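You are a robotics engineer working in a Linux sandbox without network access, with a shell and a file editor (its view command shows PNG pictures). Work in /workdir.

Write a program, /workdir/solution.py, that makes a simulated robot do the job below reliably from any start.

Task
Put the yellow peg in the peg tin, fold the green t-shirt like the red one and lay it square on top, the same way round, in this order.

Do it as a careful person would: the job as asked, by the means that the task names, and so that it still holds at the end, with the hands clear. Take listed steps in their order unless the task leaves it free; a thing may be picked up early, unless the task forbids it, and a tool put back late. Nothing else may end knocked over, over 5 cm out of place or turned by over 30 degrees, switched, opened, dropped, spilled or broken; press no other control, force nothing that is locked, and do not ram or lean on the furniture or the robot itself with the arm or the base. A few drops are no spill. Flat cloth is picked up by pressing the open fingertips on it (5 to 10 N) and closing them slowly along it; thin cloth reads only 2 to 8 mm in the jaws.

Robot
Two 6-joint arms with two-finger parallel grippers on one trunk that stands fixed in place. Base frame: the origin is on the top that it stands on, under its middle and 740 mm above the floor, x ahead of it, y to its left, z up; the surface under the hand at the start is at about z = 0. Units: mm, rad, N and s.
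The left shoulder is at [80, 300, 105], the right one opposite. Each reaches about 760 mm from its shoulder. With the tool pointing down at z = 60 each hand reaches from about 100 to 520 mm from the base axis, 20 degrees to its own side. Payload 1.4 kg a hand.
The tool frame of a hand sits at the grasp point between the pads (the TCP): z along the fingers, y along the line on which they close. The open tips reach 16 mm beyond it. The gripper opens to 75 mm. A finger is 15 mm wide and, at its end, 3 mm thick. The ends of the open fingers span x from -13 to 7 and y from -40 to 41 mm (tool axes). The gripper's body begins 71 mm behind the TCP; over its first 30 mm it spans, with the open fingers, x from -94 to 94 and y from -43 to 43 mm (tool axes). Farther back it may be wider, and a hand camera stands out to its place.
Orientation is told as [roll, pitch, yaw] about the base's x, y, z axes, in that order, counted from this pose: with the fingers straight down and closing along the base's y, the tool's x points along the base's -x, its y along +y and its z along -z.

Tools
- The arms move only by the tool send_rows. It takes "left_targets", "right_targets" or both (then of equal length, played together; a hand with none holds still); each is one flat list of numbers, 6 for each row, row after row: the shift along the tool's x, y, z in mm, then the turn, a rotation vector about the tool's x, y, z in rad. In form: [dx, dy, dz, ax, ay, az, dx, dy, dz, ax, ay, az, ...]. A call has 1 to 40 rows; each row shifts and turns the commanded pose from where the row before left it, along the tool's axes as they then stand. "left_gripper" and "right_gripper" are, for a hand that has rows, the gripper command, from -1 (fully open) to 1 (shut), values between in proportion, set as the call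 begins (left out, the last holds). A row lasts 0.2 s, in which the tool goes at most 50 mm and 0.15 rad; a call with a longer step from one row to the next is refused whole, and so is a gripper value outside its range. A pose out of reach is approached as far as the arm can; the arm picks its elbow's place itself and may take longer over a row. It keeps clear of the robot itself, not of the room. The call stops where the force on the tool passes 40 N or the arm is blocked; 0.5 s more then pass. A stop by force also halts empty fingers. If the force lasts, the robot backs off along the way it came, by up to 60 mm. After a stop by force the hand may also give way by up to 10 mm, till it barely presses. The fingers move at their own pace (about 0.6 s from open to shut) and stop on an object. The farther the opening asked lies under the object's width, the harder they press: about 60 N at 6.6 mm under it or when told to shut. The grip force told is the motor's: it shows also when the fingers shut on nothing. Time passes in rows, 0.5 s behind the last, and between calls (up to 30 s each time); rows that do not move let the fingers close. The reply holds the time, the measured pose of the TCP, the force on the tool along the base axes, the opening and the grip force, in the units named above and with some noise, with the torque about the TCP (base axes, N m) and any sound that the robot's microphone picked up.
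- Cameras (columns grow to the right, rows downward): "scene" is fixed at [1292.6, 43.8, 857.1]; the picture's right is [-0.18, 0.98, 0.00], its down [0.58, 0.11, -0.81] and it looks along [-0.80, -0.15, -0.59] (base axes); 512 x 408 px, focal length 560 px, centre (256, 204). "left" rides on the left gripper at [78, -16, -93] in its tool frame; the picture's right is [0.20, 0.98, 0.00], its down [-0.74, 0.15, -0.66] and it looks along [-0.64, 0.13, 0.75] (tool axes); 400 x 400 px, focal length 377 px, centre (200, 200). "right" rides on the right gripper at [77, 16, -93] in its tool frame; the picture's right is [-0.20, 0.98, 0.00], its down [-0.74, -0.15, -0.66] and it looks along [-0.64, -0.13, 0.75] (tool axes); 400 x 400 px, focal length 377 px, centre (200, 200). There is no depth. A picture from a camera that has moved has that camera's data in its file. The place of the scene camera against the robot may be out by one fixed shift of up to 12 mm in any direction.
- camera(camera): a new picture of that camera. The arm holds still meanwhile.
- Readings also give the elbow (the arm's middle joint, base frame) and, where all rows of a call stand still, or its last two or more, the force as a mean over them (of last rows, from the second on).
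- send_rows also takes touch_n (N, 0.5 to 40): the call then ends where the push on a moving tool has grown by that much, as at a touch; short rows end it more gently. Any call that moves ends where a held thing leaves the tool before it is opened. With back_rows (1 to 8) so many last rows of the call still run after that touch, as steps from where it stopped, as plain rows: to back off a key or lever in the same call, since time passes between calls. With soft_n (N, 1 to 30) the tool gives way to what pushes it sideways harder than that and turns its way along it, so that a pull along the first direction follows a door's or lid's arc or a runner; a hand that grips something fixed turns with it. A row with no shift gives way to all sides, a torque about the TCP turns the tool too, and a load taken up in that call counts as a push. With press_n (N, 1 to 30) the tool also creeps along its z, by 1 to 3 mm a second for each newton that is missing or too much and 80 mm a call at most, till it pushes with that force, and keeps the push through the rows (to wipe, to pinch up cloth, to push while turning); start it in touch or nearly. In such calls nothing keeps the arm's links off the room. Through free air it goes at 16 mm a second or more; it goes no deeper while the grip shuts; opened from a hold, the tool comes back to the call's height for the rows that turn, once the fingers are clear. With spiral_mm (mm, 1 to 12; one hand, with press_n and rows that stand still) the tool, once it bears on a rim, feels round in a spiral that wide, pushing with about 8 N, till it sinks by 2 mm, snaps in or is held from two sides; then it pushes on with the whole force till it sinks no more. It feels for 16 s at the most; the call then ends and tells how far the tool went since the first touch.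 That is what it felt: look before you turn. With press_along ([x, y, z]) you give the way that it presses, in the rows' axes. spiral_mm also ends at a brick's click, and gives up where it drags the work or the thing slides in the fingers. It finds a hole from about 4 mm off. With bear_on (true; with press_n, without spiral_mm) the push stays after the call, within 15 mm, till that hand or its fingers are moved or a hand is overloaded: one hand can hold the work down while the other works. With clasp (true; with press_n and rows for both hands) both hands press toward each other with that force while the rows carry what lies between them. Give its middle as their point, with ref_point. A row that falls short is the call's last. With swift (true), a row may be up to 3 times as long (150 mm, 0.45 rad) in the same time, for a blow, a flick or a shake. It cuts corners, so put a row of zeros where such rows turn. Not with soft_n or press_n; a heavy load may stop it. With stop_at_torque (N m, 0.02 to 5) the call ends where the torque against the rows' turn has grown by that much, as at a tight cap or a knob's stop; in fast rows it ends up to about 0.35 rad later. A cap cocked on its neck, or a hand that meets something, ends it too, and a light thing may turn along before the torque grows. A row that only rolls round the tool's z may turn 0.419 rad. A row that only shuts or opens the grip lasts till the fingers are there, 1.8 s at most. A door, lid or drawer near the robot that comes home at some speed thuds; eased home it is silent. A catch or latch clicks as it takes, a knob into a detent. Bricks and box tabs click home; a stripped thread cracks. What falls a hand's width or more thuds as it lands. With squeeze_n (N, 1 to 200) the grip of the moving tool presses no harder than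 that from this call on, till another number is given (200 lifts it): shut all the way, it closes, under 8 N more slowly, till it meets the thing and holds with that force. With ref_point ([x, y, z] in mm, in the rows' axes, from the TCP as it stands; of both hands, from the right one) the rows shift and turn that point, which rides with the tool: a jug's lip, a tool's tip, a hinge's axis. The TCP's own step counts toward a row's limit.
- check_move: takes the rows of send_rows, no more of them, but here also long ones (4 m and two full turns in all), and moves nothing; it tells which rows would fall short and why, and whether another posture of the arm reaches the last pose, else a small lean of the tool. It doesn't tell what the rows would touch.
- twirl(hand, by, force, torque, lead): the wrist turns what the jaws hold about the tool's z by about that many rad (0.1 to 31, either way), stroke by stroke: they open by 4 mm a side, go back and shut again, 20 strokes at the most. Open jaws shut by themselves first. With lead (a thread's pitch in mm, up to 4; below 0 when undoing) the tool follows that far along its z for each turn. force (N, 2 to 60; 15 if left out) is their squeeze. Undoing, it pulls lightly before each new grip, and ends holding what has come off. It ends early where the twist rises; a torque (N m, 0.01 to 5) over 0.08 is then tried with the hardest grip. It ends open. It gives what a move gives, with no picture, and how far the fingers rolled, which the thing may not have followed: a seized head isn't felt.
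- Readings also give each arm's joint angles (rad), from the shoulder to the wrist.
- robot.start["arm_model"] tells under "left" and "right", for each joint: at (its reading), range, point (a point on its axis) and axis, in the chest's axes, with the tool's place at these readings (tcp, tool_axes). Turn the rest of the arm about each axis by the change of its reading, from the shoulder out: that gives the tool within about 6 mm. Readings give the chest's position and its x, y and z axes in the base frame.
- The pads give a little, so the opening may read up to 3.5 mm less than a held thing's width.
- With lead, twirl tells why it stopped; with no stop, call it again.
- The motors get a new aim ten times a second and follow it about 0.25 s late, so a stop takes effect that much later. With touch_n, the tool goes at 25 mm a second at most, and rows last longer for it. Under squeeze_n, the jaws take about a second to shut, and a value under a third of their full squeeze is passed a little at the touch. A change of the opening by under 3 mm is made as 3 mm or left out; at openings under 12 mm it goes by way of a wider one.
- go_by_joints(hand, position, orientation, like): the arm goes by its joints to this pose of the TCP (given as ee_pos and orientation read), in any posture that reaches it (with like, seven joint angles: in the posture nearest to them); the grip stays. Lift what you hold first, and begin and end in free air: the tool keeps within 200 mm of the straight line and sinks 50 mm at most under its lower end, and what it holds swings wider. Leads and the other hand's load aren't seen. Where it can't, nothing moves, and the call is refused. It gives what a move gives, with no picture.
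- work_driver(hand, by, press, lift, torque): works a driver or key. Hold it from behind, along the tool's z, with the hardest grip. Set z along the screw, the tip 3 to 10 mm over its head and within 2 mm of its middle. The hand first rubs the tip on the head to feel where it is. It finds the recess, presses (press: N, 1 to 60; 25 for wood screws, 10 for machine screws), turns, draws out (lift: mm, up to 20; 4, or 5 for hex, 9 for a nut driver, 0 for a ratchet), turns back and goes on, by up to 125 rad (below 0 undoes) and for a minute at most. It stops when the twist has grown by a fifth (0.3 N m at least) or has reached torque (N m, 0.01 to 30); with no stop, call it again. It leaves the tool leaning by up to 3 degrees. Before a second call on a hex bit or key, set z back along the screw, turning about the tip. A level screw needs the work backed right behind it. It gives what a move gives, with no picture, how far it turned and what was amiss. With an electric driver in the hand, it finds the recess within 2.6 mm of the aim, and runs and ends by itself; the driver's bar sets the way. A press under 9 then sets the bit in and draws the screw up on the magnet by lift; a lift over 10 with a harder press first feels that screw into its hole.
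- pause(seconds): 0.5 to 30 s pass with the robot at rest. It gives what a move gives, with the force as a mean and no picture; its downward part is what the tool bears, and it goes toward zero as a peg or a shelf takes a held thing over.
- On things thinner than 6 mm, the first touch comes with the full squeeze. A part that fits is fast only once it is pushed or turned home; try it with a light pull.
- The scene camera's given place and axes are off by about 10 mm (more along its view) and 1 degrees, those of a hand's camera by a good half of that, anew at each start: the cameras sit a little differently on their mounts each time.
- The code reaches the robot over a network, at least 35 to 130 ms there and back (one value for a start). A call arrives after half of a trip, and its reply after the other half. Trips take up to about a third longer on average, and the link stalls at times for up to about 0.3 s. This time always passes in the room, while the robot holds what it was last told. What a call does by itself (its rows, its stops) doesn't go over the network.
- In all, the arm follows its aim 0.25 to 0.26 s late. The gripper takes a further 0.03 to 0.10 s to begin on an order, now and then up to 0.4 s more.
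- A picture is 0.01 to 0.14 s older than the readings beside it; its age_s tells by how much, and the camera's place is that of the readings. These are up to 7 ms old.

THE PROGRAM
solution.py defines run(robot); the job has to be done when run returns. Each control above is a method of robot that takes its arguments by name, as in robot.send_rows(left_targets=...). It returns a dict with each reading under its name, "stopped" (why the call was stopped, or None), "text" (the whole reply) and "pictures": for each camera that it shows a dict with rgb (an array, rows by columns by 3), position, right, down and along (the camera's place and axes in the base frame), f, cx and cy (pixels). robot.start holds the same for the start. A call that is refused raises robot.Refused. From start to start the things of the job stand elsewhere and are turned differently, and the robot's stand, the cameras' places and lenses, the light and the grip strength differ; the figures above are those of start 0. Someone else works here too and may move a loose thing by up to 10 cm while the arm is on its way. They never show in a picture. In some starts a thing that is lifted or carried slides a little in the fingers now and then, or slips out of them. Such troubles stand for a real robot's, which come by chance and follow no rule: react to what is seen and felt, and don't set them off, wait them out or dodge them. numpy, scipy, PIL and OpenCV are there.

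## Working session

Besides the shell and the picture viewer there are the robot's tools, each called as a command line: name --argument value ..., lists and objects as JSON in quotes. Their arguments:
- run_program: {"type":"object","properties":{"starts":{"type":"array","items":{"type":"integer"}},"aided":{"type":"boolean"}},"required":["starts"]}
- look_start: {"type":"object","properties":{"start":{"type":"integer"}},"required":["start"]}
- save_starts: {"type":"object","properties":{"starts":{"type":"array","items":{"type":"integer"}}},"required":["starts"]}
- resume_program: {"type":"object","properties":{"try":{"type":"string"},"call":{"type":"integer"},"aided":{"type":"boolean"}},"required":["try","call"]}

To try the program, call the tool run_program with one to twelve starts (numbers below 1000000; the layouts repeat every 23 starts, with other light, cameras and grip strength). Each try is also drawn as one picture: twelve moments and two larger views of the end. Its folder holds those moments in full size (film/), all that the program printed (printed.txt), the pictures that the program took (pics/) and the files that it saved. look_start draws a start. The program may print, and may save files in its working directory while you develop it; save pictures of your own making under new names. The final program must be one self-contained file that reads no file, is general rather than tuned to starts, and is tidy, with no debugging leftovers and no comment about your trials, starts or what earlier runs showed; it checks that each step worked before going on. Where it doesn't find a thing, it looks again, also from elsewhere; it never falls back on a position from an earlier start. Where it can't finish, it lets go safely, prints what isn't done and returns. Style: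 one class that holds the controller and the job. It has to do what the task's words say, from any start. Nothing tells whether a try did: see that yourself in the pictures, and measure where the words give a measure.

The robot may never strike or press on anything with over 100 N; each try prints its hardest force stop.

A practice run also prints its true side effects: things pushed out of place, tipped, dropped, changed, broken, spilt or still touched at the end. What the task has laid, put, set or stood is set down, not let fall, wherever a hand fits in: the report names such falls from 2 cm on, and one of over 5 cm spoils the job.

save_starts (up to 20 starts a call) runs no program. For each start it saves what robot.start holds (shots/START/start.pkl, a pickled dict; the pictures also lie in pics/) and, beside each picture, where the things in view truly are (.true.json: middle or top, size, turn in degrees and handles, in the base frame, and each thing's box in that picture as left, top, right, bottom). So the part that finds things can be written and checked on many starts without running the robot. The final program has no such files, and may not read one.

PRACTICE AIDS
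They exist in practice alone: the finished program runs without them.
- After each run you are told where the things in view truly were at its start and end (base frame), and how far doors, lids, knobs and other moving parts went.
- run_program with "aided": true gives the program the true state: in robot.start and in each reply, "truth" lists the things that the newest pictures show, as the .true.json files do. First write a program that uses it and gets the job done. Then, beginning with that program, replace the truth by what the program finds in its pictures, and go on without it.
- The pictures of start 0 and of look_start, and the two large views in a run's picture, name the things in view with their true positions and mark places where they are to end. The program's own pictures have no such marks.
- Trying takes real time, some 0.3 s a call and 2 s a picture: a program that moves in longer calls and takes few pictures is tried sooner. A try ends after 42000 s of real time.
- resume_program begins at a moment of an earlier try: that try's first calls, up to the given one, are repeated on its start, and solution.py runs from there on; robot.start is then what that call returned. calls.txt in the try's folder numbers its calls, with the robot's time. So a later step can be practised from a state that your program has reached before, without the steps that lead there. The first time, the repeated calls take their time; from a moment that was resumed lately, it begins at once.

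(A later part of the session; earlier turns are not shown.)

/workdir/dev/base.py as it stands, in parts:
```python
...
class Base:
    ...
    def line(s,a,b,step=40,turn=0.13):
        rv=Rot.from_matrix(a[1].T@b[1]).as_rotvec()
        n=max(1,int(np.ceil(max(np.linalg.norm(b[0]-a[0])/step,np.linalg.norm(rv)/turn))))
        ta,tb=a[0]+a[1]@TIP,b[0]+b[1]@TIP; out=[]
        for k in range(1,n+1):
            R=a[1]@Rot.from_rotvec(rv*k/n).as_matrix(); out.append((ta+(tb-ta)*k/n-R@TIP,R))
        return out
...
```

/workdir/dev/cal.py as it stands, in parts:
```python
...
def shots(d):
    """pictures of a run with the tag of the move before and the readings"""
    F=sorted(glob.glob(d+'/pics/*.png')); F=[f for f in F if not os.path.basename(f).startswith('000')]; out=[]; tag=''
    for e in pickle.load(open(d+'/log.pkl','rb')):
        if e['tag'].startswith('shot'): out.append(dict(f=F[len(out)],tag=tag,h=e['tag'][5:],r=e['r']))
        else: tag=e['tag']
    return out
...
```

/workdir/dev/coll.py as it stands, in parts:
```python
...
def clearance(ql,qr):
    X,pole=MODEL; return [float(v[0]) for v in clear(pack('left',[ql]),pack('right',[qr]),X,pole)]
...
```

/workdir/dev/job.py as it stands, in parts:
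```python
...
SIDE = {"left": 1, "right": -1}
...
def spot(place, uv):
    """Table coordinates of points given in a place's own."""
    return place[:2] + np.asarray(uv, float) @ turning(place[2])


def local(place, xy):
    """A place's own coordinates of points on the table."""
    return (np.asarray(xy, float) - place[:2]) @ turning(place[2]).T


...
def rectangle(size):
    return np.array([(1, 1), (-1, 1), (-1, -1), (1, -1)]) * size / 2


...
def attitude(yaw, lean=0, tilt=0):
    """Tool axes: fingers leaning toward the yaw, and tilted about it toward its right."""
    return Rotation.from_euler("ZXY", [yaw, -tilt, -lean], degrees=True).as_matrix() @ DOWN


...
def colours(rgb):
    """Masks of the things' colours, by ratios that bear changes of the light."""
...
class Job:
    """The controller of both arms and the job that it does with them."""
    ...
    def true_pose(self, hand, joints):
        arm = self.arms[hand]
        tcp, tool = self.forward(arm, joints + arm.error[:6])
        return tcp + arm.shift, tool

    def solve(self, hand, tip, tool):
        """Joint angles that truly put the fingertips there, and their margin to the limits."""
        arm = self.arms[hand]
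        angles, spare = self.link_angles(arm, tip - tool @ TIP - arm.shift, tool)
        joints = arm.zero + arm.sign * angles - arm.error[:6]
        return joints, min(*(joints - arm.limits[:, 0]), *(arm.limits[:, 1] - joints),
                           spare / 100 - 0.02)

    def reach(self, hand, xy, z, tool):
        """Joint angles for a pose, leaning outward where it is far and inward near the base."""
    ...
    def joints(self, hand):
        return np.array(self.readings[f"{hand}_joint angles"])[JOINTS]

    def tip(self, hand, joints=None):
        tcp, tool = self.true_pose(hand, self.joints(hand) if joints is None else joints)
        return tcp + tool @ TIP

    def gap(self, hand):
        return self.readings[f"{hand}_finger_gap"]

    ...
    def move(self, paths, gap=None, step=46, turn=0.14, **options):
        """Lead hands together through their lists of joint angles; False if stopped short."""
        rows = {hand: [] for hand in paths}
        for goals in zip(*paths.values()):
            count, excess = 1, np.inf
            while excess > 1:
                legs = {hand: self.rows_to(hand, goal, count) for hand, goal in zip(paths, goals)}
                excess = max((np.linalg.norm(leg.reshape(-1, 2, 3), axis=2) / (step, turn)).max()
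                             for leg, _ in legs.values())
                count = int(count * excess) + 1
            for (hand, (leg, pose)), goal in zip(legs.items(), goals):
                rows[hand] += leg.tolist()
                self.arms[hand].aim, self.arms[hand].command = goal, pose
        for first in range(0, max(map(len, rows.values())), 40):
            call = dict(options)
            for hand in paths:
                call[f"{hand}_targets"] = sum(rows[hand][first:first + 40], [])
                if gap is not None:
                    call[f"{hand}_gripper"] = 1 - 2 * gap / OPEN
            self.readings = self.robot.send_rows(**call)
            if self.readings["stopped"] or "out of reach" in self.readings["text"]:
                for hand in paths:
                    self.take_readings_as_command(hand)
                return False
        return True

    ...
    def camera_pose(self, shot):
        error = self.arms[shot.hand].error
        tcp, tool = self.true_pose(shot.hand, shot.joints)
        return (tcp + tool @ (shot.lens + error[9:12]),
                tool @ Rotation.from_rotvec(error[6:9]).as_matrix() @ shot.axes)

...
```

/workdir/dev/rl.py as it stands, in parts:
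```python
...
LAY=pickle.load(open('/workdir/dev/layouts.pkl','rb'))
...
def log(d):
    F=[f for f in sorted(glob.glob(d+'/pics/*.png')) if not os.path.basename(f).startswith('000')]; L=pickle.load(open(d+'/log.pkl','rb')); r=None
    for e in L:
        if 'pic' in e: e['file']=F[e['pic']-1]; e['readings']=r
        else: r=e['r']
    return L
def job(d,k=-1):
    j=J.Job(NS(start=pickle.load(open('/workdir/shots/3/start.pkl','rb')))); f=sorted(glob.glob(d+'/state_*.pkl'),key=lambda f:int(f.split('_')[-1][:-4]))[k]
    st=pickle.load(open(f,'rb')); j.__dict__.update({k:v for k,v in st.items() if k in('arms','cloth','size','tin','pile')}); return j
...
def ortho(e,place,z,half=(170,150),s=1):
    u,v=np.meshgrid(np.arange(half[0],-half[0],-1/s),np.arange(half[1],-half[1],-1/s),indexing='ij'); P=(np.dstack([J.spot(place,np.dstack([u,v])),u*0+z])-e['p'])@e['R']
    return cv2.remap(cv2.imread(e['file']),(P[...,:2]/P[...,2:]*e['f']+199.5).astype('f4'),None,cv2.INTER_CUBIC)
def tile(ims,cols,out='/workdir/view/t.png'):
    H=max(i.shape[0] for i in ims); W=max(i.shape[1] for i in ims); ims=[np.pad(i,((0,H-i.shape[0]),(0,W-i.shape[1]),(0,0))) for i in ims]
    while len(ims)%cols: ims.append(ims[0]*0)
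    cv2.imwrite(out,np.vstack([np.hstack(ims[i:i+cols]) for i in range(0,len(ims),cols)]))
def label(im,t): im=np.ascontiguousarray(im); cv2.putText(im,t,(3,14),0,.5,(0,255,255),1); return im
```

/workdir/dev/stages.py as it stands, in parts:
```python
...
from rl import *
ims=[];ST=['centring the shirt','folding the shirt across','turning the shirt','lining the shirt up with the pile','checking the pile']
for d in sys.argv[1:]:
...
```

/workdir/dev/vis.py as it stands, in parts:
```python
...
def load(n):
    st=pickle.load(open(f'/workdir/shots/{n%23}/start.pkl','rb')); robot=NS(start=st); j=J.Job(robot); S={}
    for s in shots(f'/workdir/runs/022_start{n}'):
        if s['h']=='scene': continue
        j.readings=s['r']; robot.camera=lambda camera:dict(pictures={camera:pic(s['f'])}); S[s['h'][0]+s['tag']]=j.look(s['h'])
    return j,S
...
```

```bash
cd /workdir/dev; cat > ov.py <<'E'
"""fingertip places of the shoulder pinch over the last look at the strip"""
from rl import *
ims=[]
for d in sys.argv[1:]:
    L=log(d); j=job(d); e=[e for e in L if 'p' in e and e['stage']=='centring the shirt'][-1]
    st=[pickle.load(open(f,'rb')) for f in glob.glob(d+'/state_*.pkl')]; st=[s for s in st if s['stage']=='folding the shirt across'][0]
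    pl=np.r_[J.spot(st['cloth'],(-st['size'][0]/2+30,0)),st['cloth'][2]]; S=3; H=(60,110); im=ortho(e,pl,4,H,S)
    E=[x for x in L if x['stage']=='folding the shirt across' and x['name']=='send_rows']; k=0
    for a,b in zip(E,E[1:]):
        if b['k'].get('left_gripper')==1 and k==0:
            k+=1
            for x,c in((a,(0,255,255)),(b,(0,0,255))):
                j.readings=x['r']
                for h in J.HANDS:
                    t=j.tip(h); R=j.true_pose(h,j.joints(h))[1]
                    for sg in(1,-1):
                        P=np.array([t+R[:,1]*sg*j.gap(h)/2+R[:,0]*w for w in(-5,5)]); q=((H-J.local(pl,P[:,:2]))*S)[:,::-1].astype(int); cv2.line(im,tuple(q[0]),tuple(q[1]),c,2)
                        if x is a: cv2.putText(im,'%.0f'%P[:,2].mean(),tuple(q[0]+(4,-4)),0,.5,c,1)
    ims.append(label(im,d[-3:]))
tile(ims,3)
E
python3 ov.py ../runs/023_start{409,412,414,418,420}; grep -o "'top_z': [0-9.]*" ../runs/023_start4{09,12,14,20}/out.txt | awk -F: '{printf "%s ",$3}'
```

```text
 9.0  9.0  26.0  26.0  26.0  48.0  49.0  49.0  88.0  8.0  8.0  36.0  28.0  28.0  36.0  35.0  30.0  84.0  8.0  8.0  22.0  26.0  23.0  49.0  44.0  43.0  84.0  8.0  8.0  24.0  23.0  24.0  32.0  32.0  31.0  84.0 
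```

View /workdir/view/t.png

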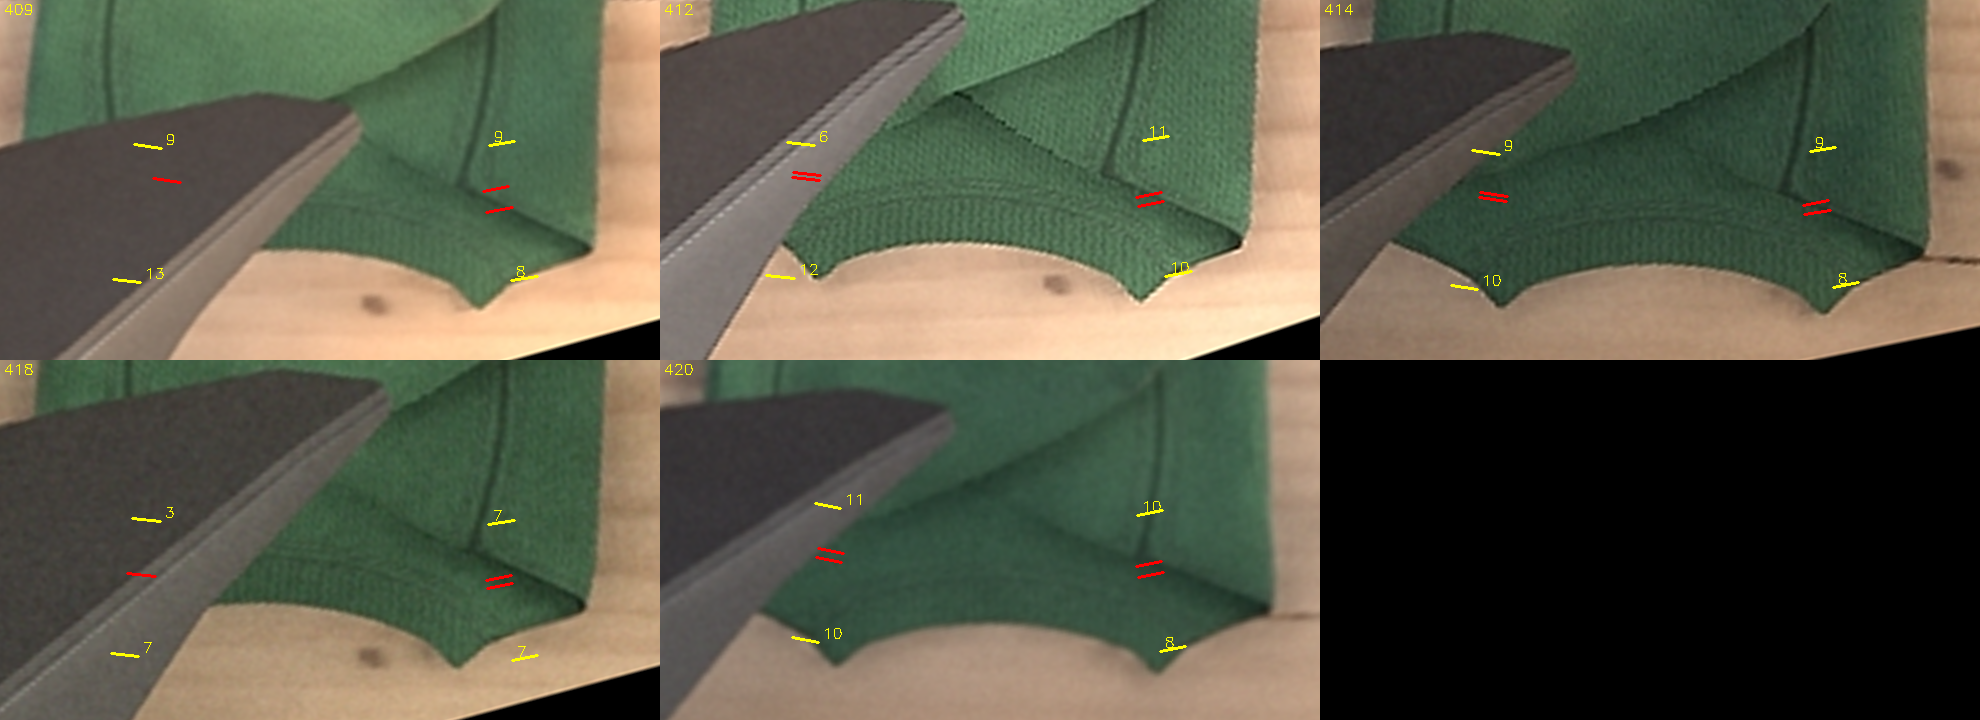

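```bash
cd /workdir/dev; cat > ov2.py <<'E'
from rl import *
np.set_printoptions(precision=1,suppress=True,linewidth=150)
for d in sys.argv[1:]:
    L=log(d); j=job(d)
    st=[pickle.load(open(f,'rb')) for f in glob.glob(d+'/state_*.pkl')]; st=[s for s in st if s['stage']=='folding the shirt across'][0]
    neck=np.r_[J.spot(st['cloth'],(st['size'][0]/2-J.SHIRT_LENGTH,0)),st['cloth'][2]]
    E=[x for x in L if x['stage']=='folding the shirt across' and x['name']=='send_rows']
    for h in J.HANDS:
        for x,z in zip(E[2:5],(50,-4,-4.8)):
            j.readings=x['r']; q=j.reach(h,J.spot(neck,(12,J.SIDE[h]*68)),z,J.attitude(neck[2]-J.SIDE[h]*99.4,28)); R=j.true_pose(h,j.joints(h))[1]
            print(d[-3:],h,z,'aim',np.degrees(q),'lag',np.degrees(j.joints(h)-q),'tilt',np.degrees(R[2,1]).round(1),'aimtilt',np.degrees(j.true_pose(h,q)[1][2,1]).round(1))
print(np.degrees(j.arms['left'].limits).T)
E
python3 ov2.py ../runs/023_start{409,412,414,418,420}
```

```text
409 left 50 aim [ 46.6 -18.3 133.6  54.9  69.7 -51.6] lag [-0.3  0.1 -0.1  0.2 -0.3 -0.3] tilt -5.7 aimtilt -5.5
409 left -4 aim [ 46.6 -13.8 143.5  40.5  69.7 -51.6] lag [-0.2 -1.6 -2.4  2.8 -0.2  0. ] tilt -4.7 aimtilt -5.5
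409 left -4.8 aim [ 46.6 -13.7 143.6  40.3  69.7 -51.6] lag [-0.2 -1.2 -2.2 -0.9  0.2  0. ] tilt -2.0 aimtilt -5.5
409 right 50 aim [ 62.4  -0.8 121.2  39.4  75.9 -34. ] lag [-0.4  0.4 -0.6  0.6 -0.2 -0.3] tilt 0.3 aimtilt 0.0
409 right -4 aim [ 62.4   4.1 129.4  26.2  75.9 -34. ] lag [-0.2 -1.4 -0.9  0.1 -0.1 -0.3] tilt -1.4 aimtilt 0.0
409 right -4.8 aim [ 62.4   4.2 129.6  26.   75.9 -34. ] lag [-0.2 -1.4 -0.9 -1.4  0.2 -0.3] tilt -2.5 aimtilt 0.0
412 left 50 aim [ 39.9 -12.8 129.6  63.2  67.2 -61.2] lag [-0.7  0.6 -0.6  0.4 -0.3 -1.1] tilt -7.6 aimtilt -7.5
412 left -4 aim [ 39.9  -8.2 139.   49.2  67.2 -61.2] lag [-0.2 -1.5 -2.1  3.1 -0.3  0.1] tilt -7.3 aimtilt -7.5
412 left -4.8 aim [ 39.9  -8.1 139.1  49.   67.2 -61.2] lag [-0.3 -1.3 -1.7 -0.2  0.3 -0. ] tilt -4.5 aimtilt -7.5
412 right 50 aim [ 66.9  -2.3 122.3  34.4  78.8 -25. ] lag [-0.1  0.  -0.6  0.7 -0.  -0.2] tilt -0.0 aimtilt -0.0
412 right -4 aim [ 66.9   2.7 130.6  21.1  78.8 -25. ] lag [ 0.1 -1.6 -1.2  0.3 -0.   0. ] tilt -1.2 aimtilt -0.0
412 right -4.8 aim [ 66.9   2.8 130.7  20.9  78.8 -25. ] lag [ 0.1 -1.4 -1.2 -1.2 -0.1 -0.2] tilt -1.9 aimtilt -0.0
414 left 50 aim [ 53.7 -23.6 136.3  47.7  71.8 -39.8] lag [-0.2  0.6 -0.5  0.1 -0.2  0.1] tilt -3.5 aimtilt -3.3
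414 left -4 aim [ 53.7 -19.5 146.6  33.2  71.8 -39.8] lag [ 0.4 -1.3 -2.   0.7  0.1  0.7] tilt -1.7 aimtilt -3.3
414 left -4.8 aim [ 53.7 -19.4 146.8  33.   71.8 -39.8] lag [ 0.3 -0.9 -2.2 -1.3  0.8  0.5] tilt 0.1 aimtilt -3.3
414 right 50 aim [ 63.3  -6.  125.4  36.3  73.3 -36.7] lag [-0.6  0.2 -0.9  1.2 -0.3 -0.7] tilt 0.2 aimtilt 0.0
414 right -4 aim [ 63.3  -1.  134.   22.6  73.3 -36.7] lag [-0.5 -1.3 -1.2  0.5 -0.3 -0.6] tilt -1.3 aimtilt 0.0
414 right -4.8 aim [ 63.3  -0.9 134.1  22.4  73.3 -36.7] lag [-0.4 -1.3 -1.  -1.4 -0.1 -0.5] tilt -2.4 aimtilt 0.0
418 left 50 aim [ 45.9 -17.7 131.9  59.1  68.7 -50.9] lag [-0.2  0.6 -0.6  0.3 -0.5 -0.4] tilt -6.5 aimtilt -6.1
418 left -4 aim [ 45.9 -13.5 141.9  45.   68.7 -50.9] lag [-0.  -0.9 -1.5  1.7 -0.4  0.1] tilt -5.8 aimtilt -6.1
418 left -4.8 aim [ 45.9 -13.4 142.   44.8  68.7 -50.9] lag [-0.  -0.9 -0.9 -0.1  0.1  0.3] tilt -4.7 aimtilt -6.1
418 right 50 aim [ 66.   -4.7 124.   35.7  76.3 -28.1] lag [ 0.1  0.4 -0.2  0.4 -0.3 -0.3] tilt 0.4 aimtilt -0.0
418 right -4 aim [ 66.    0.2 132.6  22.2  76.3 -28.1] lag [ 0.3 -1.3 -0.8  0.2 -0.3 -0. ] tilt -0.9 aimtilt -0.0
418 right -4.8 aim [ 66.    0.3 132.7  22.   76.3 -28.1] lag [ 0.2 -1.4 -0.9 -0.9 -0.3 -0. ] tilt -1.6 aimtilt -0.0
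420 left 50 aim [ 53.6 -19.9 136.3  42.8  70.  -40.3] lag [-0.8  0.2 -0.3  0.6 -0.7 -0.7] tilt -0.4 aimtilt -0.0
420 left -4 aim [ 53.6 -14.9 146.1  28.   70.  -40.3] lag [-0.5 -1.7 -1.4 -0.1 -0.6 -0.4] tilt 2.1 aimtilt -0.0
420 left -4.8 aim [ 53.6 -14.8 146.2  27.8  70.  -40.3] lag [-0.4 -1.5 -1.4 -1.8  0.3 -0.3] tilt 3.7 aimtilt -0.0
420 right 50 aim [ 56.6 -10.6 129.7  41.9  70.2 -40.3] lag [-0.1  0.1 -0.5  0.5 -0.3 -0.6] tilt -0.0 aimtilt -0.0
420 right -4 aim [ 56.6  -5.4 138.6  27.8  70.2 -40.3] lag [ 0.3 -1.4 -1.2 -0.4 -0.1 -0.1] tilt -2.1 aimtilt -0.0
420 right -4.8 aim [ 56.6  -5.3 138.7  27.6  70.2 -40.3] lag [ 0.2 -1.4 -1.  -1.9  0.  -0.2] tilt -3.1 aimtilt -0.0
[[-148.  -88.    2.  -88.    2. -118.]
 [ 173.  118.  175.   88.  178.  118.]]
```

```bash
cd /workdir/dev; cat dry.py; sed -n 1,60p coll.py; cat fake.py | head -70
```

```text
"""dry run of job.py: kinematics, self-collision model and a flat-colour renderer"""
import sys,pickle,time,numpy as np,cv2
sys.path.insert(0,'/workdir/dev')
import job as J, coll
from fake import Fake
from kin import Rot
LAY=pickle.load(open('/workdir/dev/layouts.pkl','rb'))
class Dry(J.Job):
    def __init__(s,robot,n):
        super().__init__(robot); L=LAY[n%23]; g=L['green t-shirt']; c=np.array(g['own_corners'])[:2,:2].mean(0); o=np.array(g['neck'][:2])
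        P=lambda k,d=0:np.r_[L[k]['centre'][:2],L[k]['yaw']+d]
        s.w=dict(shirt=np.r_[o,J.bearing(c-o)],out=J.SHIRT.copy(),peg=P('yellow peg'),tin=P('peg tin',-90),pile=P('folded red t-shirt',-90),z=3); robot.camera=s.render; s.stage=''; s.looks=0; s.low={}
    def render(s,camera):
        a=s.arms[camera]; p,R=s.forward(a,s.joints(camera)); c=p+R@a.lens; A=R@a.lens_axes; im=np.zeros((400,400,3),'u1'); im[:]=(170,130,100); w=s.w; s.looks+=1
        def draw(poly,z,col):
            Q=np.vstack([np.linspace(a,b,20) for a,b in zip(poly,np.roll(poly,-1,0))]); Q=(np.c_[Q,np.full(len(Q),z)]-c)@A; Q=Q[Q[:,2]>20]
            if len(Q)>2: cv2.fillPoly(im,[((Q[:,:2]/Q[:,2:]*377+199.5)*16).astype('i4')],col,shift=4)
        draw(J.spot(w['pile'],J.rectangle(np.array([222,178]))),32,(160,70,70)); draw(J.spot(w['pile'],J.rectangle(np.array([70,90]))+[60,0]),32,(220,215,200))
        if s.stage in 'folding the shirt across,turning the shirt,lining the shirt up with the pile,checking the pile,centring the shirt'.split(','): draw(J.spot(s.cloth,J.rectangle(s.size)),55 if s.stage[:2]=='ch' else 12,(60,110,70))
        else: draw(J.spot(w['shirt'],w['out']),3,(60,110,70))
        draw(J.spot(w['tin'],J.rectangle(J.TIN+4)),18,(120,120,120)); draw(J.spot(w['tin'],J.rectangle(np.array([90,34]))+[0,-28]),18,(170,130,100)); draw(J.spot(w['peg'],J.rectangle(J.PEG)),10,(200,170,40))
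        return dict(pictures={camera:dict(rgb=im,position=c,right=A[:,0],down=A[:,1],along=A[:,2],f=377.,cx=200,cy=200)})
    def gap(s,h): g=super().gap(h); return 15 if g<5 and 'peg' in s.stage else g
    def set_peg_down(s,slot,*a): super().set_peg_down(slot,*a); s.w['peg']=slot
    def fold_side(s,h,first):
        super().fold_side(h,first); sg=J.SIDE[h]; o=s.w['out']; o[:,1]=sg*np.minimum(sg*o[:,1],94); s.w['shirt'][1]+=20*sg
    def survey(s,h,t,sl,find,name,shots=()):
        def f(x):
            r=find(x); print("     ",name,np.round(r[0]),round(r[1],2)) if V else 0; return r
        return super().survey(h,t,sl,f,name,shots)
    def move(s,paths,*a,**k):
        n=len(s.robot.trace); r=super().move(paths,*a,**k)
        return r
    def steps(s):
        def wrap(n,f):
            def g():
                s.stage=n; t=time.time(); s.robot.tag=n; f(); print(f'  {n}: t={s.readings["time"]} cpu={time.time()-t:.1f} looks={s.looks}') if V else 0
            return n,g
        return [wrap(*x) for x in super().steps()]
import fake
V='-v' in sys.argv
for a in sys.argv[1:]:
    if a=='-v': continue
    n=int(a); r=Fake(n); r.tag=''; seen={}
    def pr(*x,r=r,seen=seen):
        k=(r.tag,x[0]); v=min(x[-1]) if 'near' in x[0] else -x[3]
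        if k not in seen or v<seen[k][0]: seen[k]=(v,x[1:],r.r['left_ee_pos'],r.r['right_ee_pos'])
    fake.print=pr; print('==',n); j=Dry(r,n); j.run(); print('  time',r.r['time'],'looks',j.looks)
    for k,v in seen.items(): print('  ',k,v[1],np.round(v[2]),np.round(v[3]))
"""sphere model of the arms, fitted to check_move answers"""
import sys; sys.path.insert(0,'/workdir/dev')
from kin import *
import glob,re,os
st=pickle.load(open('/workdir/shots/3/start.pkl','rb')); K={h:Kin(st,h) for h in('left','right')}
def frames(h,q):
    k=K[h]; R=np.eye(3);t=np.zeros(3);out=[]
    for i in range(6):
        r=rotm(k.ax[i],q[i]-k.at[i]); t=t+R@(k.pt[i]-r@k.pt[i]); R=R@r
        out.append((R@k.pt[i]+t,R))
    out.append((R@k.tcp+t,R@k.R)); return out
kl=K['left']; P=kl.pt
S=[(0,[10,0,-20+50],45),(0,[15,0,50],40)]+[(1,(P[2]-P[1])*w,33) for w in(.2,.4,.6,.8,1)]+[(2,(P[3]-P[2])*w+[0,0,25],33) for w in(.25,.5,.75)]+[(3,[0,0,0],38),(3,[45,0,-60],35),(3,[60,0,-75],30),(5,[0,0,30],33),(5,[0,0,-10],35)]+[(6,p,r) for p,r in(([-70,0,-90],28),([-35,0,-88],35),([0,20,-85],25),([0,-20,-85],25),([40,0,-90],22),([80,0,-95],22),([0,0,-45],28),([0,0,-5],20))]
link=np.array([s[0] for s in S]); X0=np.array([list(s[1])+[s[2]] for s in S],float)
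def world(F,X,h):
    c=X[:,:3]*([1,1,1] if h=='left' else [1,-1,1])
    return F[0][:,link]+np.einsum('nsij,sj->nsi',F[1][:,link],c)
def pack(h,Q):
    F=[frames(h,q) for q in Q]; return np.array([[f[0] for f in a] for a in F]),np.array([[f[1] for f in a] for a in F])
A,B=np.where(link>=3)[0],np.where(link<=1)[0]
def clear(FL,FR,X,pole):
    W=[world(FL,X,'left'),world(FR,X,'right')]; r=X[:,3]; M=np.where(link>=2)[0]
    o=(np.linalg.norm(W[0][:,M,None]-W[1][:,None,M],axis=-1)-r[M,None]-r[M]).reshape(len(W[0]),-1).min(1)
    b=[np.minimum((np.linalg.norm(w[:,A,None]-w[:,None,B],axis=-1)-r[A,None]-r[B]).reshape(len(w),-1).min(1),(np.linalg.norm(w[:,A,:2],axis=-1)-r[A]-pole).min(1)) for w in W]
    return o,b[0],b[1]
def clearance(ql,qr):
    X,pole=MODEL; return [float(v[0]) for v in clear(pack('left',[ql]),pack('right',[qr]),X,pole)]
if __name__=='__main__':
    from scipy.optimize import least_squares
    D=sum((pickle.load(open(f,'rb')) for f in glob.glob('/workdir/runs/*/coll.pkl')),[])
    FL,FR=(pack(h,[d[0][h] for d in D]) for h in K)
    T=[dict((a,c) for a,c in re.findall(r'(left|right) hand would fall short: row [\d, ]+ \(row \d+: ([^;)]*)',d[1])) for d in D]
    yo=np.array([-1 if any('other' in v for v in t.values()) and not any('body' in v for v in t.values()) else 0 if t else 1 for t in T])
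    yb=[np.array([1 if h not in t else -1 if 'body' in t[h] else 0 for t in T]) for h in K]
    def res(x):
        o,l,r=clear(FL,FR,x[:-1].reshape(-1,4),x[-1]); y=np.r_[yo,yb[0],yb[1]]; m=np.r_[o,l,r]*y
        return np.r_[np.sqrt(np.logaddexp(0,-m/3))*(y!=0),(x-x0)/40]
    x0=np.r_[X0.ravel(),45]; x=least_squares(res,x0,max_nfev=25,diff_step=None,x_scale=10).x
    o,l,r=clear(FL,FR,x[:-1].reshape(-1,4),x[-1])
    for n,v,y in(('other',o,yo),('left',l,yb[0]),('right',r,yb[1])): print(n,(y<0).sum(),'wrong',(v*y<0).sum(),np.sort(v[v*y<0]).round())
    print(np.c_[link,x[:-1].reshape(-1,4)].round(),x[-1]); pickle.dump((x[:-1].reshape(-1,4),x[-1]),open('/workdir/dev/coll.pkl','wb'))
else: MODEL=pickle.load(open('/workdir/dev/coll.pkl','rb'))
"""kinematic stand-in, only to catch programming errors before a real try"""
import sys,os,pickle,json,numpy as np,importlib.util
sys.path.insert(0,'/workdir/dev')
from kin import *
import coll
class Fake:
    class Refused(Exception): pass
    def __init__(s,i):
        s.start=pickle.load(open(f'/workdir/shots/{i}/start.pkl','rb'))
        T={}
        for c in ('scene','left','right'):
            for t in json.load(open(f'/workdir/shots/{i}/pics/000_{c}.true.json'))['things']: T[t['name']]=t
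        T={**pickle.load(open('/workdir/dev/layouts.pkl','rb'))[i%23],**T}; s.start['truth']=list(T.values()); s.r=dict(s.start)
        s.k={h:Kin(s.start,h) for h in('left','right')}; s.q={h:s.k[h].at.copy() for h in s.k}
        s.c={h:(np.array(s.r[h+'_ee_pos']),rpy(s.r[h+'_orientation'])) for h in s.k}; s.trace=[]
    def send_rows(s,**kw):
        s.r=dict(s.r); m=3 if kw.get('swift') else 1
        rows={h:np.array(kw[h+'_targets']).reshape(-1,6) for h in s.k if h+'_targets' in kw}
        n=len(next(iter(rows.values()))); assert 1<=n<=40
        for i in range(n):
            for h,rr in rows.items():
                r=rr[i]; assert np.linalg.norm(r[:3])<=50*m and np.linalg.norm(r[3:])<=.15*m,r
                p,R=s.c[h]; s.c[h]=(p+R@r[:3],R@Rot.from_rotvec(r[3:]).as_matrix())
                s.q[h],e=s.k[h].ik(*s.c[h],s.q[h],margin=0)
                if e>2: print('   !! short',h,i,round(e),s.c[h][0].round(),s.q[h].round(2))
            c=coll.clearance(s.q['left'],s.q['right'])
            if min(c)<10: print('   !! near',i,np.round(c))
            s.trace.append({h:s.q[h].copy() for h in s.q})
        for h in rows:
            p,R=s.k[h].fk(s.q[h]); s.r[h+'_ee_pos']=list(p); s.r[h+'_orientation']=list(Rot.from_matrix(R@R0).as_euler('xyz'))
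            s.r[h+'_joint angles']=list(np.insert(s.q[h],2,0))
            if h+'_gripper' in kw: s.r[h+'_finger_gap']=max(4,37.5*(1-kw[h+'_gripper']))
        s.r['time']=round(s.r['time']+.2*n+.6,1); return s.r
    def camera(s,camera): return {k:s.r[k] for k in ('pictures','truth','text','stopped')}
    def pause(s,seconds): return s.r
if __name__=='__main__':
    sp=importlib.util.spec_from_file_location('sol','/workdir/solution.py'); m=importlib.util.module_from_spec(sp); sp.loader.exec_module(m)
    for a in sys.argv[1:]:
        i=int(a); d=f'/tmp/fake/0_start{i}'; os.makedirs(d,exist_ok=True); os.chdir(d); print('=====',i)
        m.run(Fake(i if os.path.exists(f'/workdir/shots/{i}') else i%23))
```

```bash
cd /workdir/dev; cat > sh.py <<'E'
from rl import *
import coll
np.set_printoptions(precision=0,suppress=True,linewidth=150)
j=J.Job(NS(start=pickle.load(open('/workdir/shots/3/start.pkl','rb'))))
for lean,yaw0,gv in ((28,100,68),(22,100,72),(28,90,72),(20,90,74)):
  print('lean',lean,'yaw',yaw0,'v',gv)
  for x in (150,165,180):
    for y in (10,40,70):
        o=[]
        for tilt in (0,5,10):
            m=[]
            for z in (-4,50):
                q={h:j.solve(h,np.r_[x+14,y+J.SIDE[h]*gv,z],J.attitude(-J.SIDE[h]*yaw0,lean,-J.SIDE[h]*tilt)) for h in J.HANDS}
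                m.append(coll.clearance(q['left'][0],q['right'][0])+[100*min(q[h][1] for h in q)])
            o.append(np.min(m,0))
        print(x,y,*o)
R=J.attitude(-100,28,-5); print(R[:,1],R[:,2]); R=J.attitude(100,28,5); print(R[:,1],R[:,2])
E
python3 sh.py
```

```text
lean 28 yaw 100 v 68
150 10 [55. 59. 71. 52.] [58. 53. 66. 47.] [62. 49. 62. 41.]
150 40 [57. 44. 73. 45.] [60. 39. 64. 40.] [64. 34. 55. 35.]
150 70 [62. 36. 71. 40.] [65. 31. 61. 35.] [68. 26. 51. 29.]
165 10 [58. 71. 82. 55.] [62. 65. 77. 50.] [66. 60. 72. 44.]
165 40 [61. 57. 88. 49.] [64. 52. 78. 43.] [67. 47. 69. 37.]
165 70 [66. 50. 86. 44.] [69. 44. 76. 38.] [72. 39. 66. 32.]
180 10 [62. 83. 94. 59.] [65. 78. 88. 53.] [69. 72. 83. 47.]
180 40 [ 64.  71. 103.  53.] [67. 65. 93. 46.] [71. 60. 84. 40.]
180 70 [ 70.  64. 101.  48.] [73. 58. 91. 41.] [76. 53. 81. 35.]
lean 22 yaw 100 v 72
150 10 [21. 60. 72. 59.] [24. 53. 66. 54.] [28. 47. 61. 49.]
150 40 [23. 44. 70. 51.] [26. 38. 60. 46.] [30. 31. 51. 41.]
150 70 [27. 35. 69. 45.] [30. 28. 59. 40.] [33. 22. 49. 34.]
165 10 [24. 72. 83. 62.] [28. 65. 77. 56.] [31. 59. 71. 51.]
165 40 [26. 57. 85. 55.] [29. 51. 75. 49.] [33. 44. 66. 43.]
165 70 [31. 49. 84. 48.] [34. 42. 74. 43.] [37. 36. 64. 37.]
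180 10 [28. 84. 94. 65.] [31. 77. 88. 59.] [34. 71. 82. 53.]
180 40 [30. 71. 99. 58.] [33. 64. 90. 52.] [36. 57. 81. 46.]
180 70 [35. 63. 99. 52.] [38. 56. 89. 46.] [41. 49. 79. 40.]
lean 28 yaw 90 v 72
150 10 [64. 38. 51. 48.] [62. 34. 48. 44.] [60. 30. 45. 40.]
150 40 [66. 21. 74. 41.] [63. 17. 64. 37.] [61. 13. 54. 33.]
150 70 [71. 13. 72. 36.] [68.  8. 62. 32.] [65.  4. 52. 27.]
165 10 [68. 49. 62. 51.] [65. 45. 58. 46.] [63. 41. 54. 42.]
165 40 [70. 34. 84. 44.] [67. 29. 78. 40.] [65. 25. 69. 35.]
165 70 [75. 26. 87. 39.] [72. 21. 77. 34.] [69. 17. 67. 30.]
180 10 [71. 61. 73. 54.] [69. 56. 68. 49.] [66. 52. 64. 44.]
180 40 [74. 48. 93. 48.] [71. 42. 89. 43.] [68. 38. 83. 37.]
180 70 [ 79.  40. 102.  43.] [76. 35. 92. 37.] [73. 30. 82. 32.]
lean 20 yaw 90 v 74
150 10 [12. 44. 59. 59.] [ 9. 39. 54. 55.] [ 7. 34. 50. 52.]
150 40 [13. 26. 72. 51.] [10. 19. 62. 47.] [ 8. 14. 52. 43.]
150 70 [17. 14. 73. 45.] [14.  7. 63. 40.] [11.  1. 48. 36.]
165 10 [15. 55. 68. 62.] [12. 49. 63. 58.] [ 9. 44. 58. 54.]
165 40 [17. 38. 87. 54.] [14. 32. 77. 50.] [11. 26. 67. 45.]
165 70 [21. 28. 88. 48.] [18. 21. 78. 43.] [14. 14. 62. 38.]
180 10 [18. 66. 78. 65.] [15. 60. 73. 60.] [12. 55. 68. 56.]
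180 40 [20. 51. 96. 57.] [17. 44. 92. 52.] [14. 38. 82. 48.]
180 70 [ 25.  42. 103.  51.] [21. 35. 93. 46.] [18. 28. 77. 41.]
[ 1. -0.  0.] [-0. -0. -1.]
[-1. -0. -0.] [-0.  0. -1.]
```

```bash
cd /workdir/dev; cat > fin.py <<'E'
from rl import *
for d in sys.argv[1:]:
    L=log(d); T={}
    for e in L:
        for t in e['r'].get('truth') or []: T[t['name']]=t
    print(d[-3:])
    for k in T:
        if 't-shirt' in k: print('  ',{a:b for a,b in T[k].items() if a not in('box',)})
E
python3 fin.py ../runs/023_start{412,414}; cat ../runs/023_start412/printed.txt | tail -20
```

```text
412
   {'name': 'green t-shirt', 'centre': [321.0, 551.0, 55.0], 'corners': [[226.0, 633.0, 57.0], [222.0, 459.0, 49.0], [431.0, 469.0, 54.0], [412.0, 645.0, 52.0]], 'top_z': 84.0, 'own_corners': [[242.0, 512.0, 50.0], [247.0, 599.0, 49.0], [287.0, 555.0, 51.0], [275.0, 585.0, 50.0]], 'lies_open': 0.27, 'neck': [216.0, 560.0, 43.0]}
   {'name': 'folded red t-shirt', 'centre': [323.0, 544.0, 31.0], 'size': [189.0, 229.0, 21.0], 'yaw': 89.0, 'tilt': 0, 'foot_top_z': [21.0, 42.0]}
   {'name': 'folded blue t-shirt', 'centre': [324.0, 554.0, 10.0], 'size': [189.0, 229.0, 21.0], 'yaw': 86.0, 'tilt': 0, 'foot_top_z': [-2.0, 22.0]}
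414
   {'name': 'green t-shirt', 'centre': [497.0, 483.0, 55.0], 'corners': [[381.0, 549.0, 48.0], [431.0, 368.0, 61.0], [611.0, 420.0, 45.0], [568.0, 592.0, 53.0]], 'top_z': 84.0, 'own_corners': [[422.0, 414.0, 49.0], [413.0, 500.0, 44.0], [476.0, 420.0, 62.0], [450.0, 505.0, 51.0]], 'lies_open': 0.26, 'neck': [394.0, 472.0, 43.0]}
   {'name': 'folded red t-shirt', 'centre': [502.0, 479.0, 31.0], 'size': [189.0, 229.0, 21.0], 'yaw': 98.0, 'tilt': 0, 'foot_top_z': [21.0, 42.0]}
   {'name': 'folded blue t-shirt', 'centre': [500.0, 482.0, 10.0], 'size': [189.0, 229.0, 21.0], 'yaw': 96.0, 'tilt': 0, 'foot_top_z': [-2.0, 22.0]}
```

View /workdir/runs/023_start412/film.png

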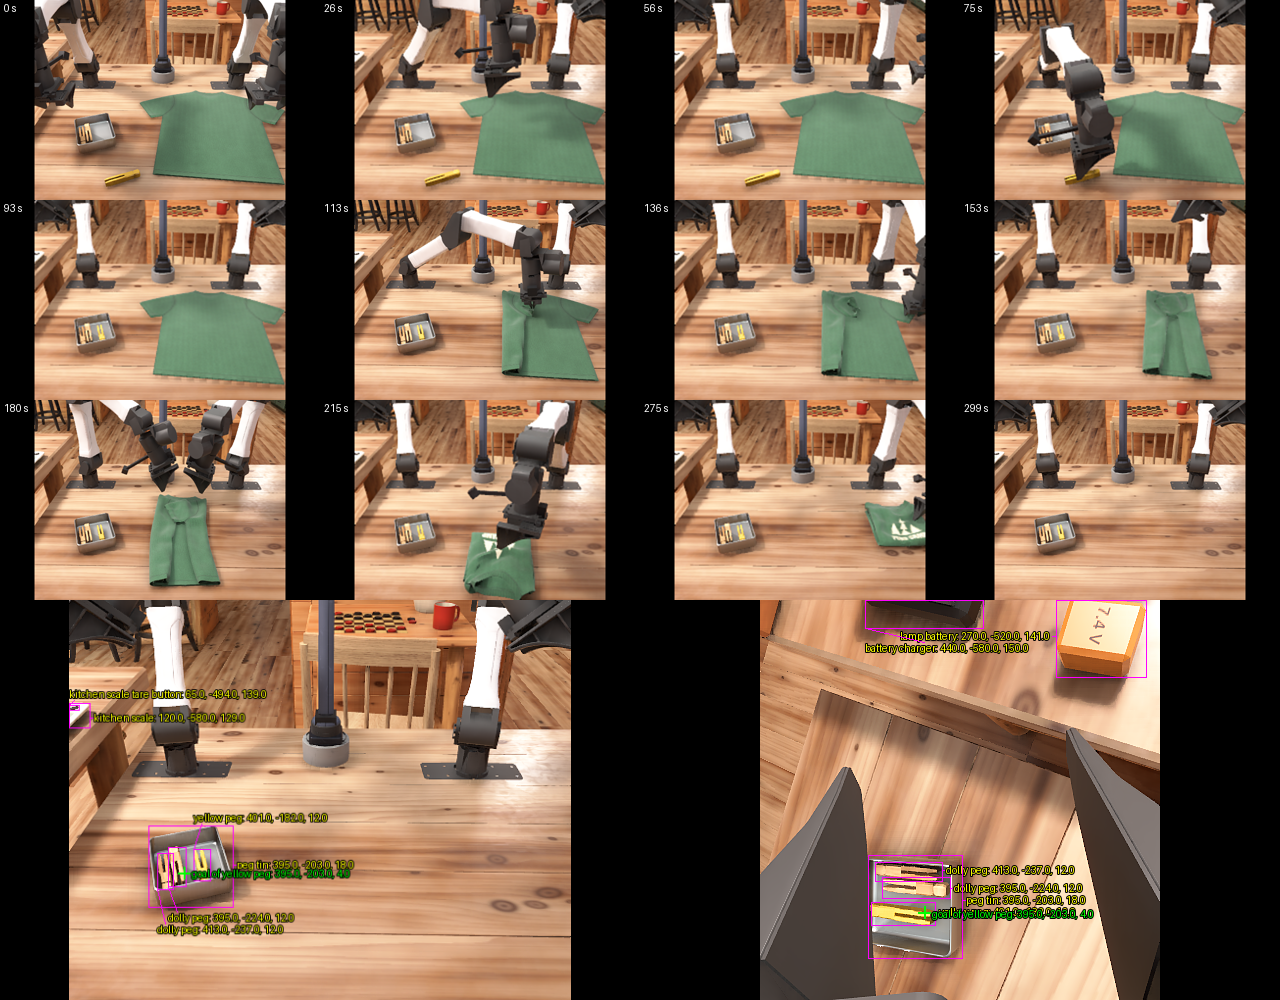

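```bash
cd /workdir/dev; cat > tinset.py <<'E'
from rl import *
import vis
S=[]
for d in sorted(glob.glob('/workdir/runs/023_*')):
    L=log(d); j=job(d); n=int(d[-3:]); T=LAY[n%23]['peg tin']; T=np.r_[T['centre'][:2],T['yaw']-90]; k={True:0,False:0}
    for e in L:
        if 'p' in e and 'peg' in e['stage']:
            held=e['readings']['right_finger_gap']<30
            if not held and e['p'][2]<300: continue
            k[held]+=1
            if k[held]>(1 if held else 5): continue
            S.append(dict(n=n,held=held,T=T,p=e['p'],R=e['R'],f=e['f'],file=e['file']))
C=pickle.load(open('/tmp/vis.pkl','rb')); print(type(C),list(C)[:3] if isinstance(C,dict) else len(C))
pickle.dump(S,open('/tmp/tin.pkl','wb')); print(len(S))
ims=[]
for s in S:
    if s['held']:
        im=ortho(s,s['T'],35,(110,95),1.5); cv2.rectangle(im,(int(1.5*40),int(1.5*42.5)),(int(1.5*150),int(1.5*177.5)),(0,255,255),1); ims.append(label(im,str(s['n'])))
tile(ims,6)
E
python3 tinset.py
```

```text
<class 'dict'> [299, 300, 301]
64
```

View /workdir/view/t.png

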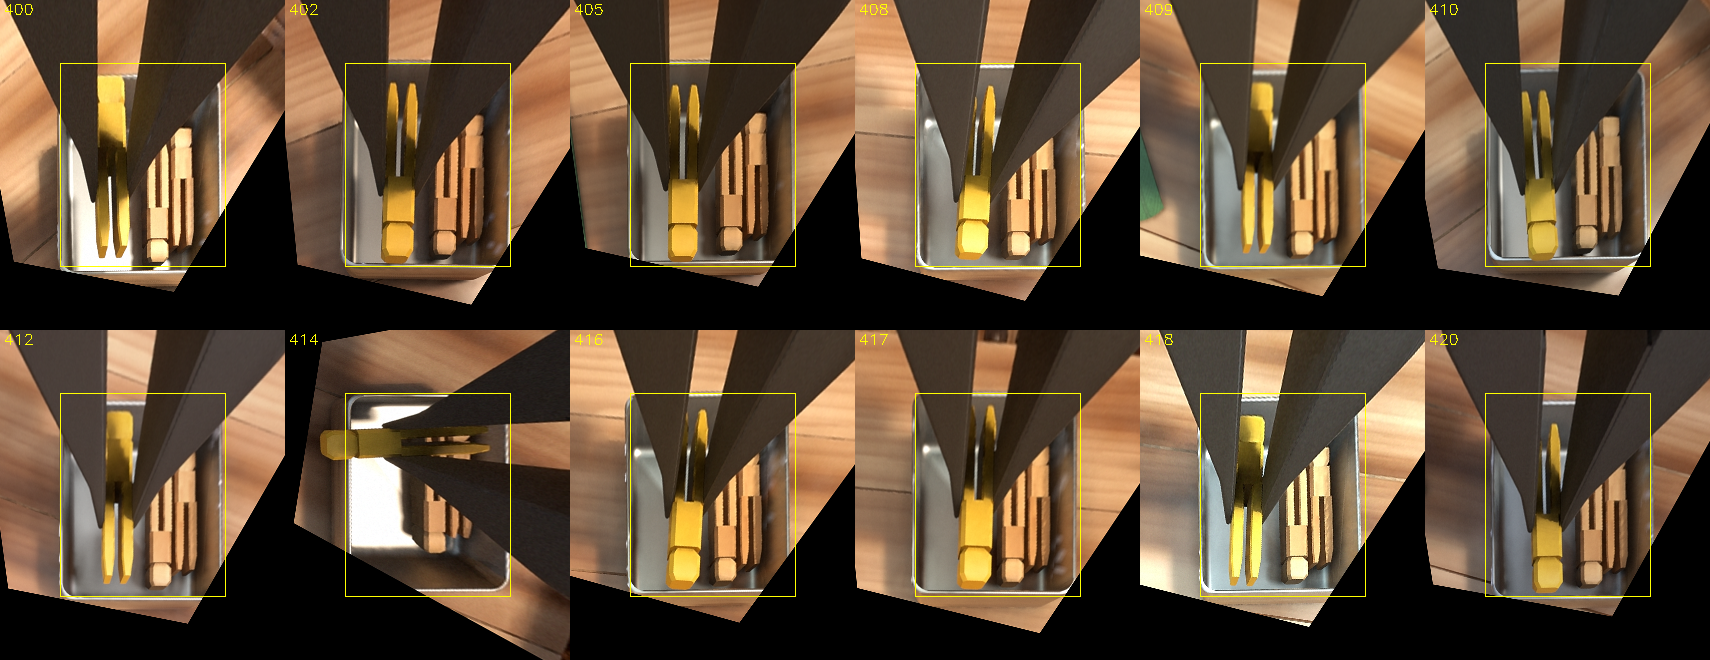

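```bash
cd /workdir/dev; cat > tin2.py <<'E'
from rl import *
import vis,time
S=pickle.load(open('/tmp/tin.pkl','rb'))
if len(S)==64:
    from cal import shots
    C=pickle.load(open('/tmp/vis.pkl','rb'))
    for n in C:
        j,D=C[n][:2]; T=LAY[n%23]['peg tin']; T=np.r_[T['centre'][:2],T['yaw']-90]; F={s['h'][0]+s['tag']:s['f'] for s in shots(f'/workdir/runs/022_start{n}')}
        for k in('rpeg','rpeg+'):
            p,R=j.camera_pose(D[k]); S.append(dict(n=n,held=False,T=T,p=p,R=R,f=D[k].focal,file=F[k]))
    pickle.dump(S,open('/tmp/tin.pkl','wb'))
HELD=[(150,0),(215,0),(240,140),(400,330),(400,400),(20,400),(75,270),(160,170)]
j=J.Job(NS(start=pickle.load(open('/workdir/shots/3/start.pkl','rb')))); j.camera_pose=lambda s:(s.p,s.R)
def mk(s):
    rgb=cv2.imread(s['file'])[...,::-1].astype('f4'); hid=[np.array(f,'i4') for f in([HELD] if s['held'] else J.FINGERS)]
    return NS(p=s['p'],R=s['R'],focal=s['f'],centre=np.array([199.5,199.5]),rgb=rgb,colours=J.colours(rgb),clear=cv2.fillPoly(np.ones((400,400),'f4'),hid,0))
if __name__=='__main__':
    ims=[]
    for s in [s for s in S if s['held']][:6]+[s for s in S if s['n'] in(414,416) and not s['held']][::2][:5]+S[-20::3]:
        sh=mk(s); r,g,b=np.moveaxis(np.log(cv2.GaussianBlur(sh.rgb,(0,0),0.8)+4),-1,0); m=b-r; th=cv2.morphologyEx(m,cv2.MORPH_TOPHAT,np.ones((9,9))); dog=m-cv2.GaussianBlur(m,(0,0),4)
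        im=sh.rgb[...,::-1].astype('u1')//2; im[...,2][dog>.06]=255; im[...,1][th>.15]=255; im[...,0][sh.clear==0]=160; ims.append(label(cv2.resize(im,(330,330),interpolation=cv2.INTER_AREA),str(s['n'])))
    tile(ims,6)
E
python3 tin2.py
```

```text
Traceback (most recent call last):
  File "/workdir/dev/tin2.py", line 10, in <module>
    p,R=j.camera_pose(D[k]); S.append(dict(n=n,held=False,T=T,p=p,R=R,f=D[k].focal,file=F[k]))
        ^^^^^^^^^^^^^
AttributeError: 'dict' object has no attribute 'camera_pose'
```

View /workdir/view/t.png

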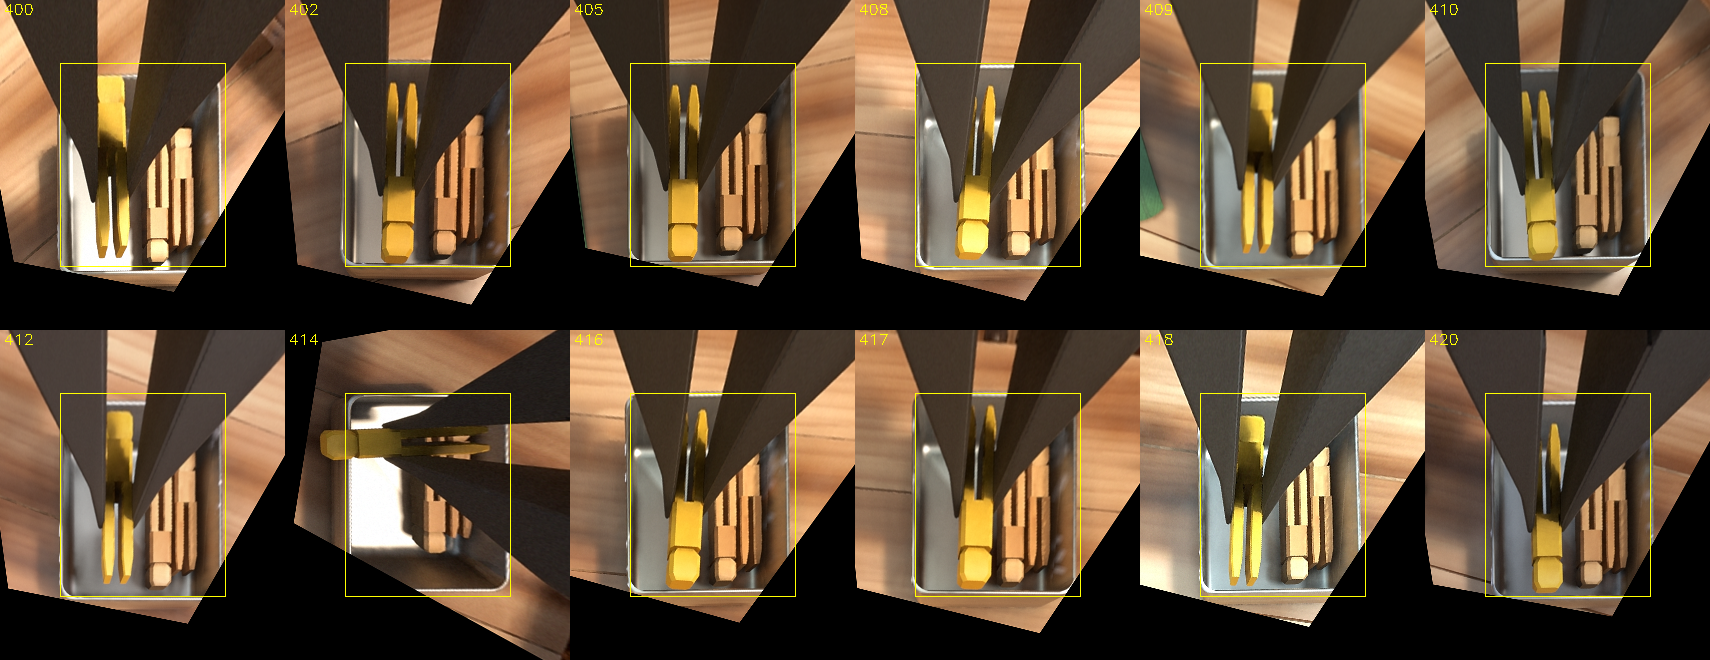

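```bash
cd /workdir/dev; python3 - <<'E'
s=open('tin2.py').read()
s=s.replace("j,D=C[n][:2]; T=","j=J.Job(NS(start=pickle.load(open(f'/workdir/shots/{n%23}/start.pkl','rb')))); j.arms,D=C[n][:2]; T=")
open('tin2.py','w').write(s)
E
python3 tin2.py && echo ok
```

```text
ok
```

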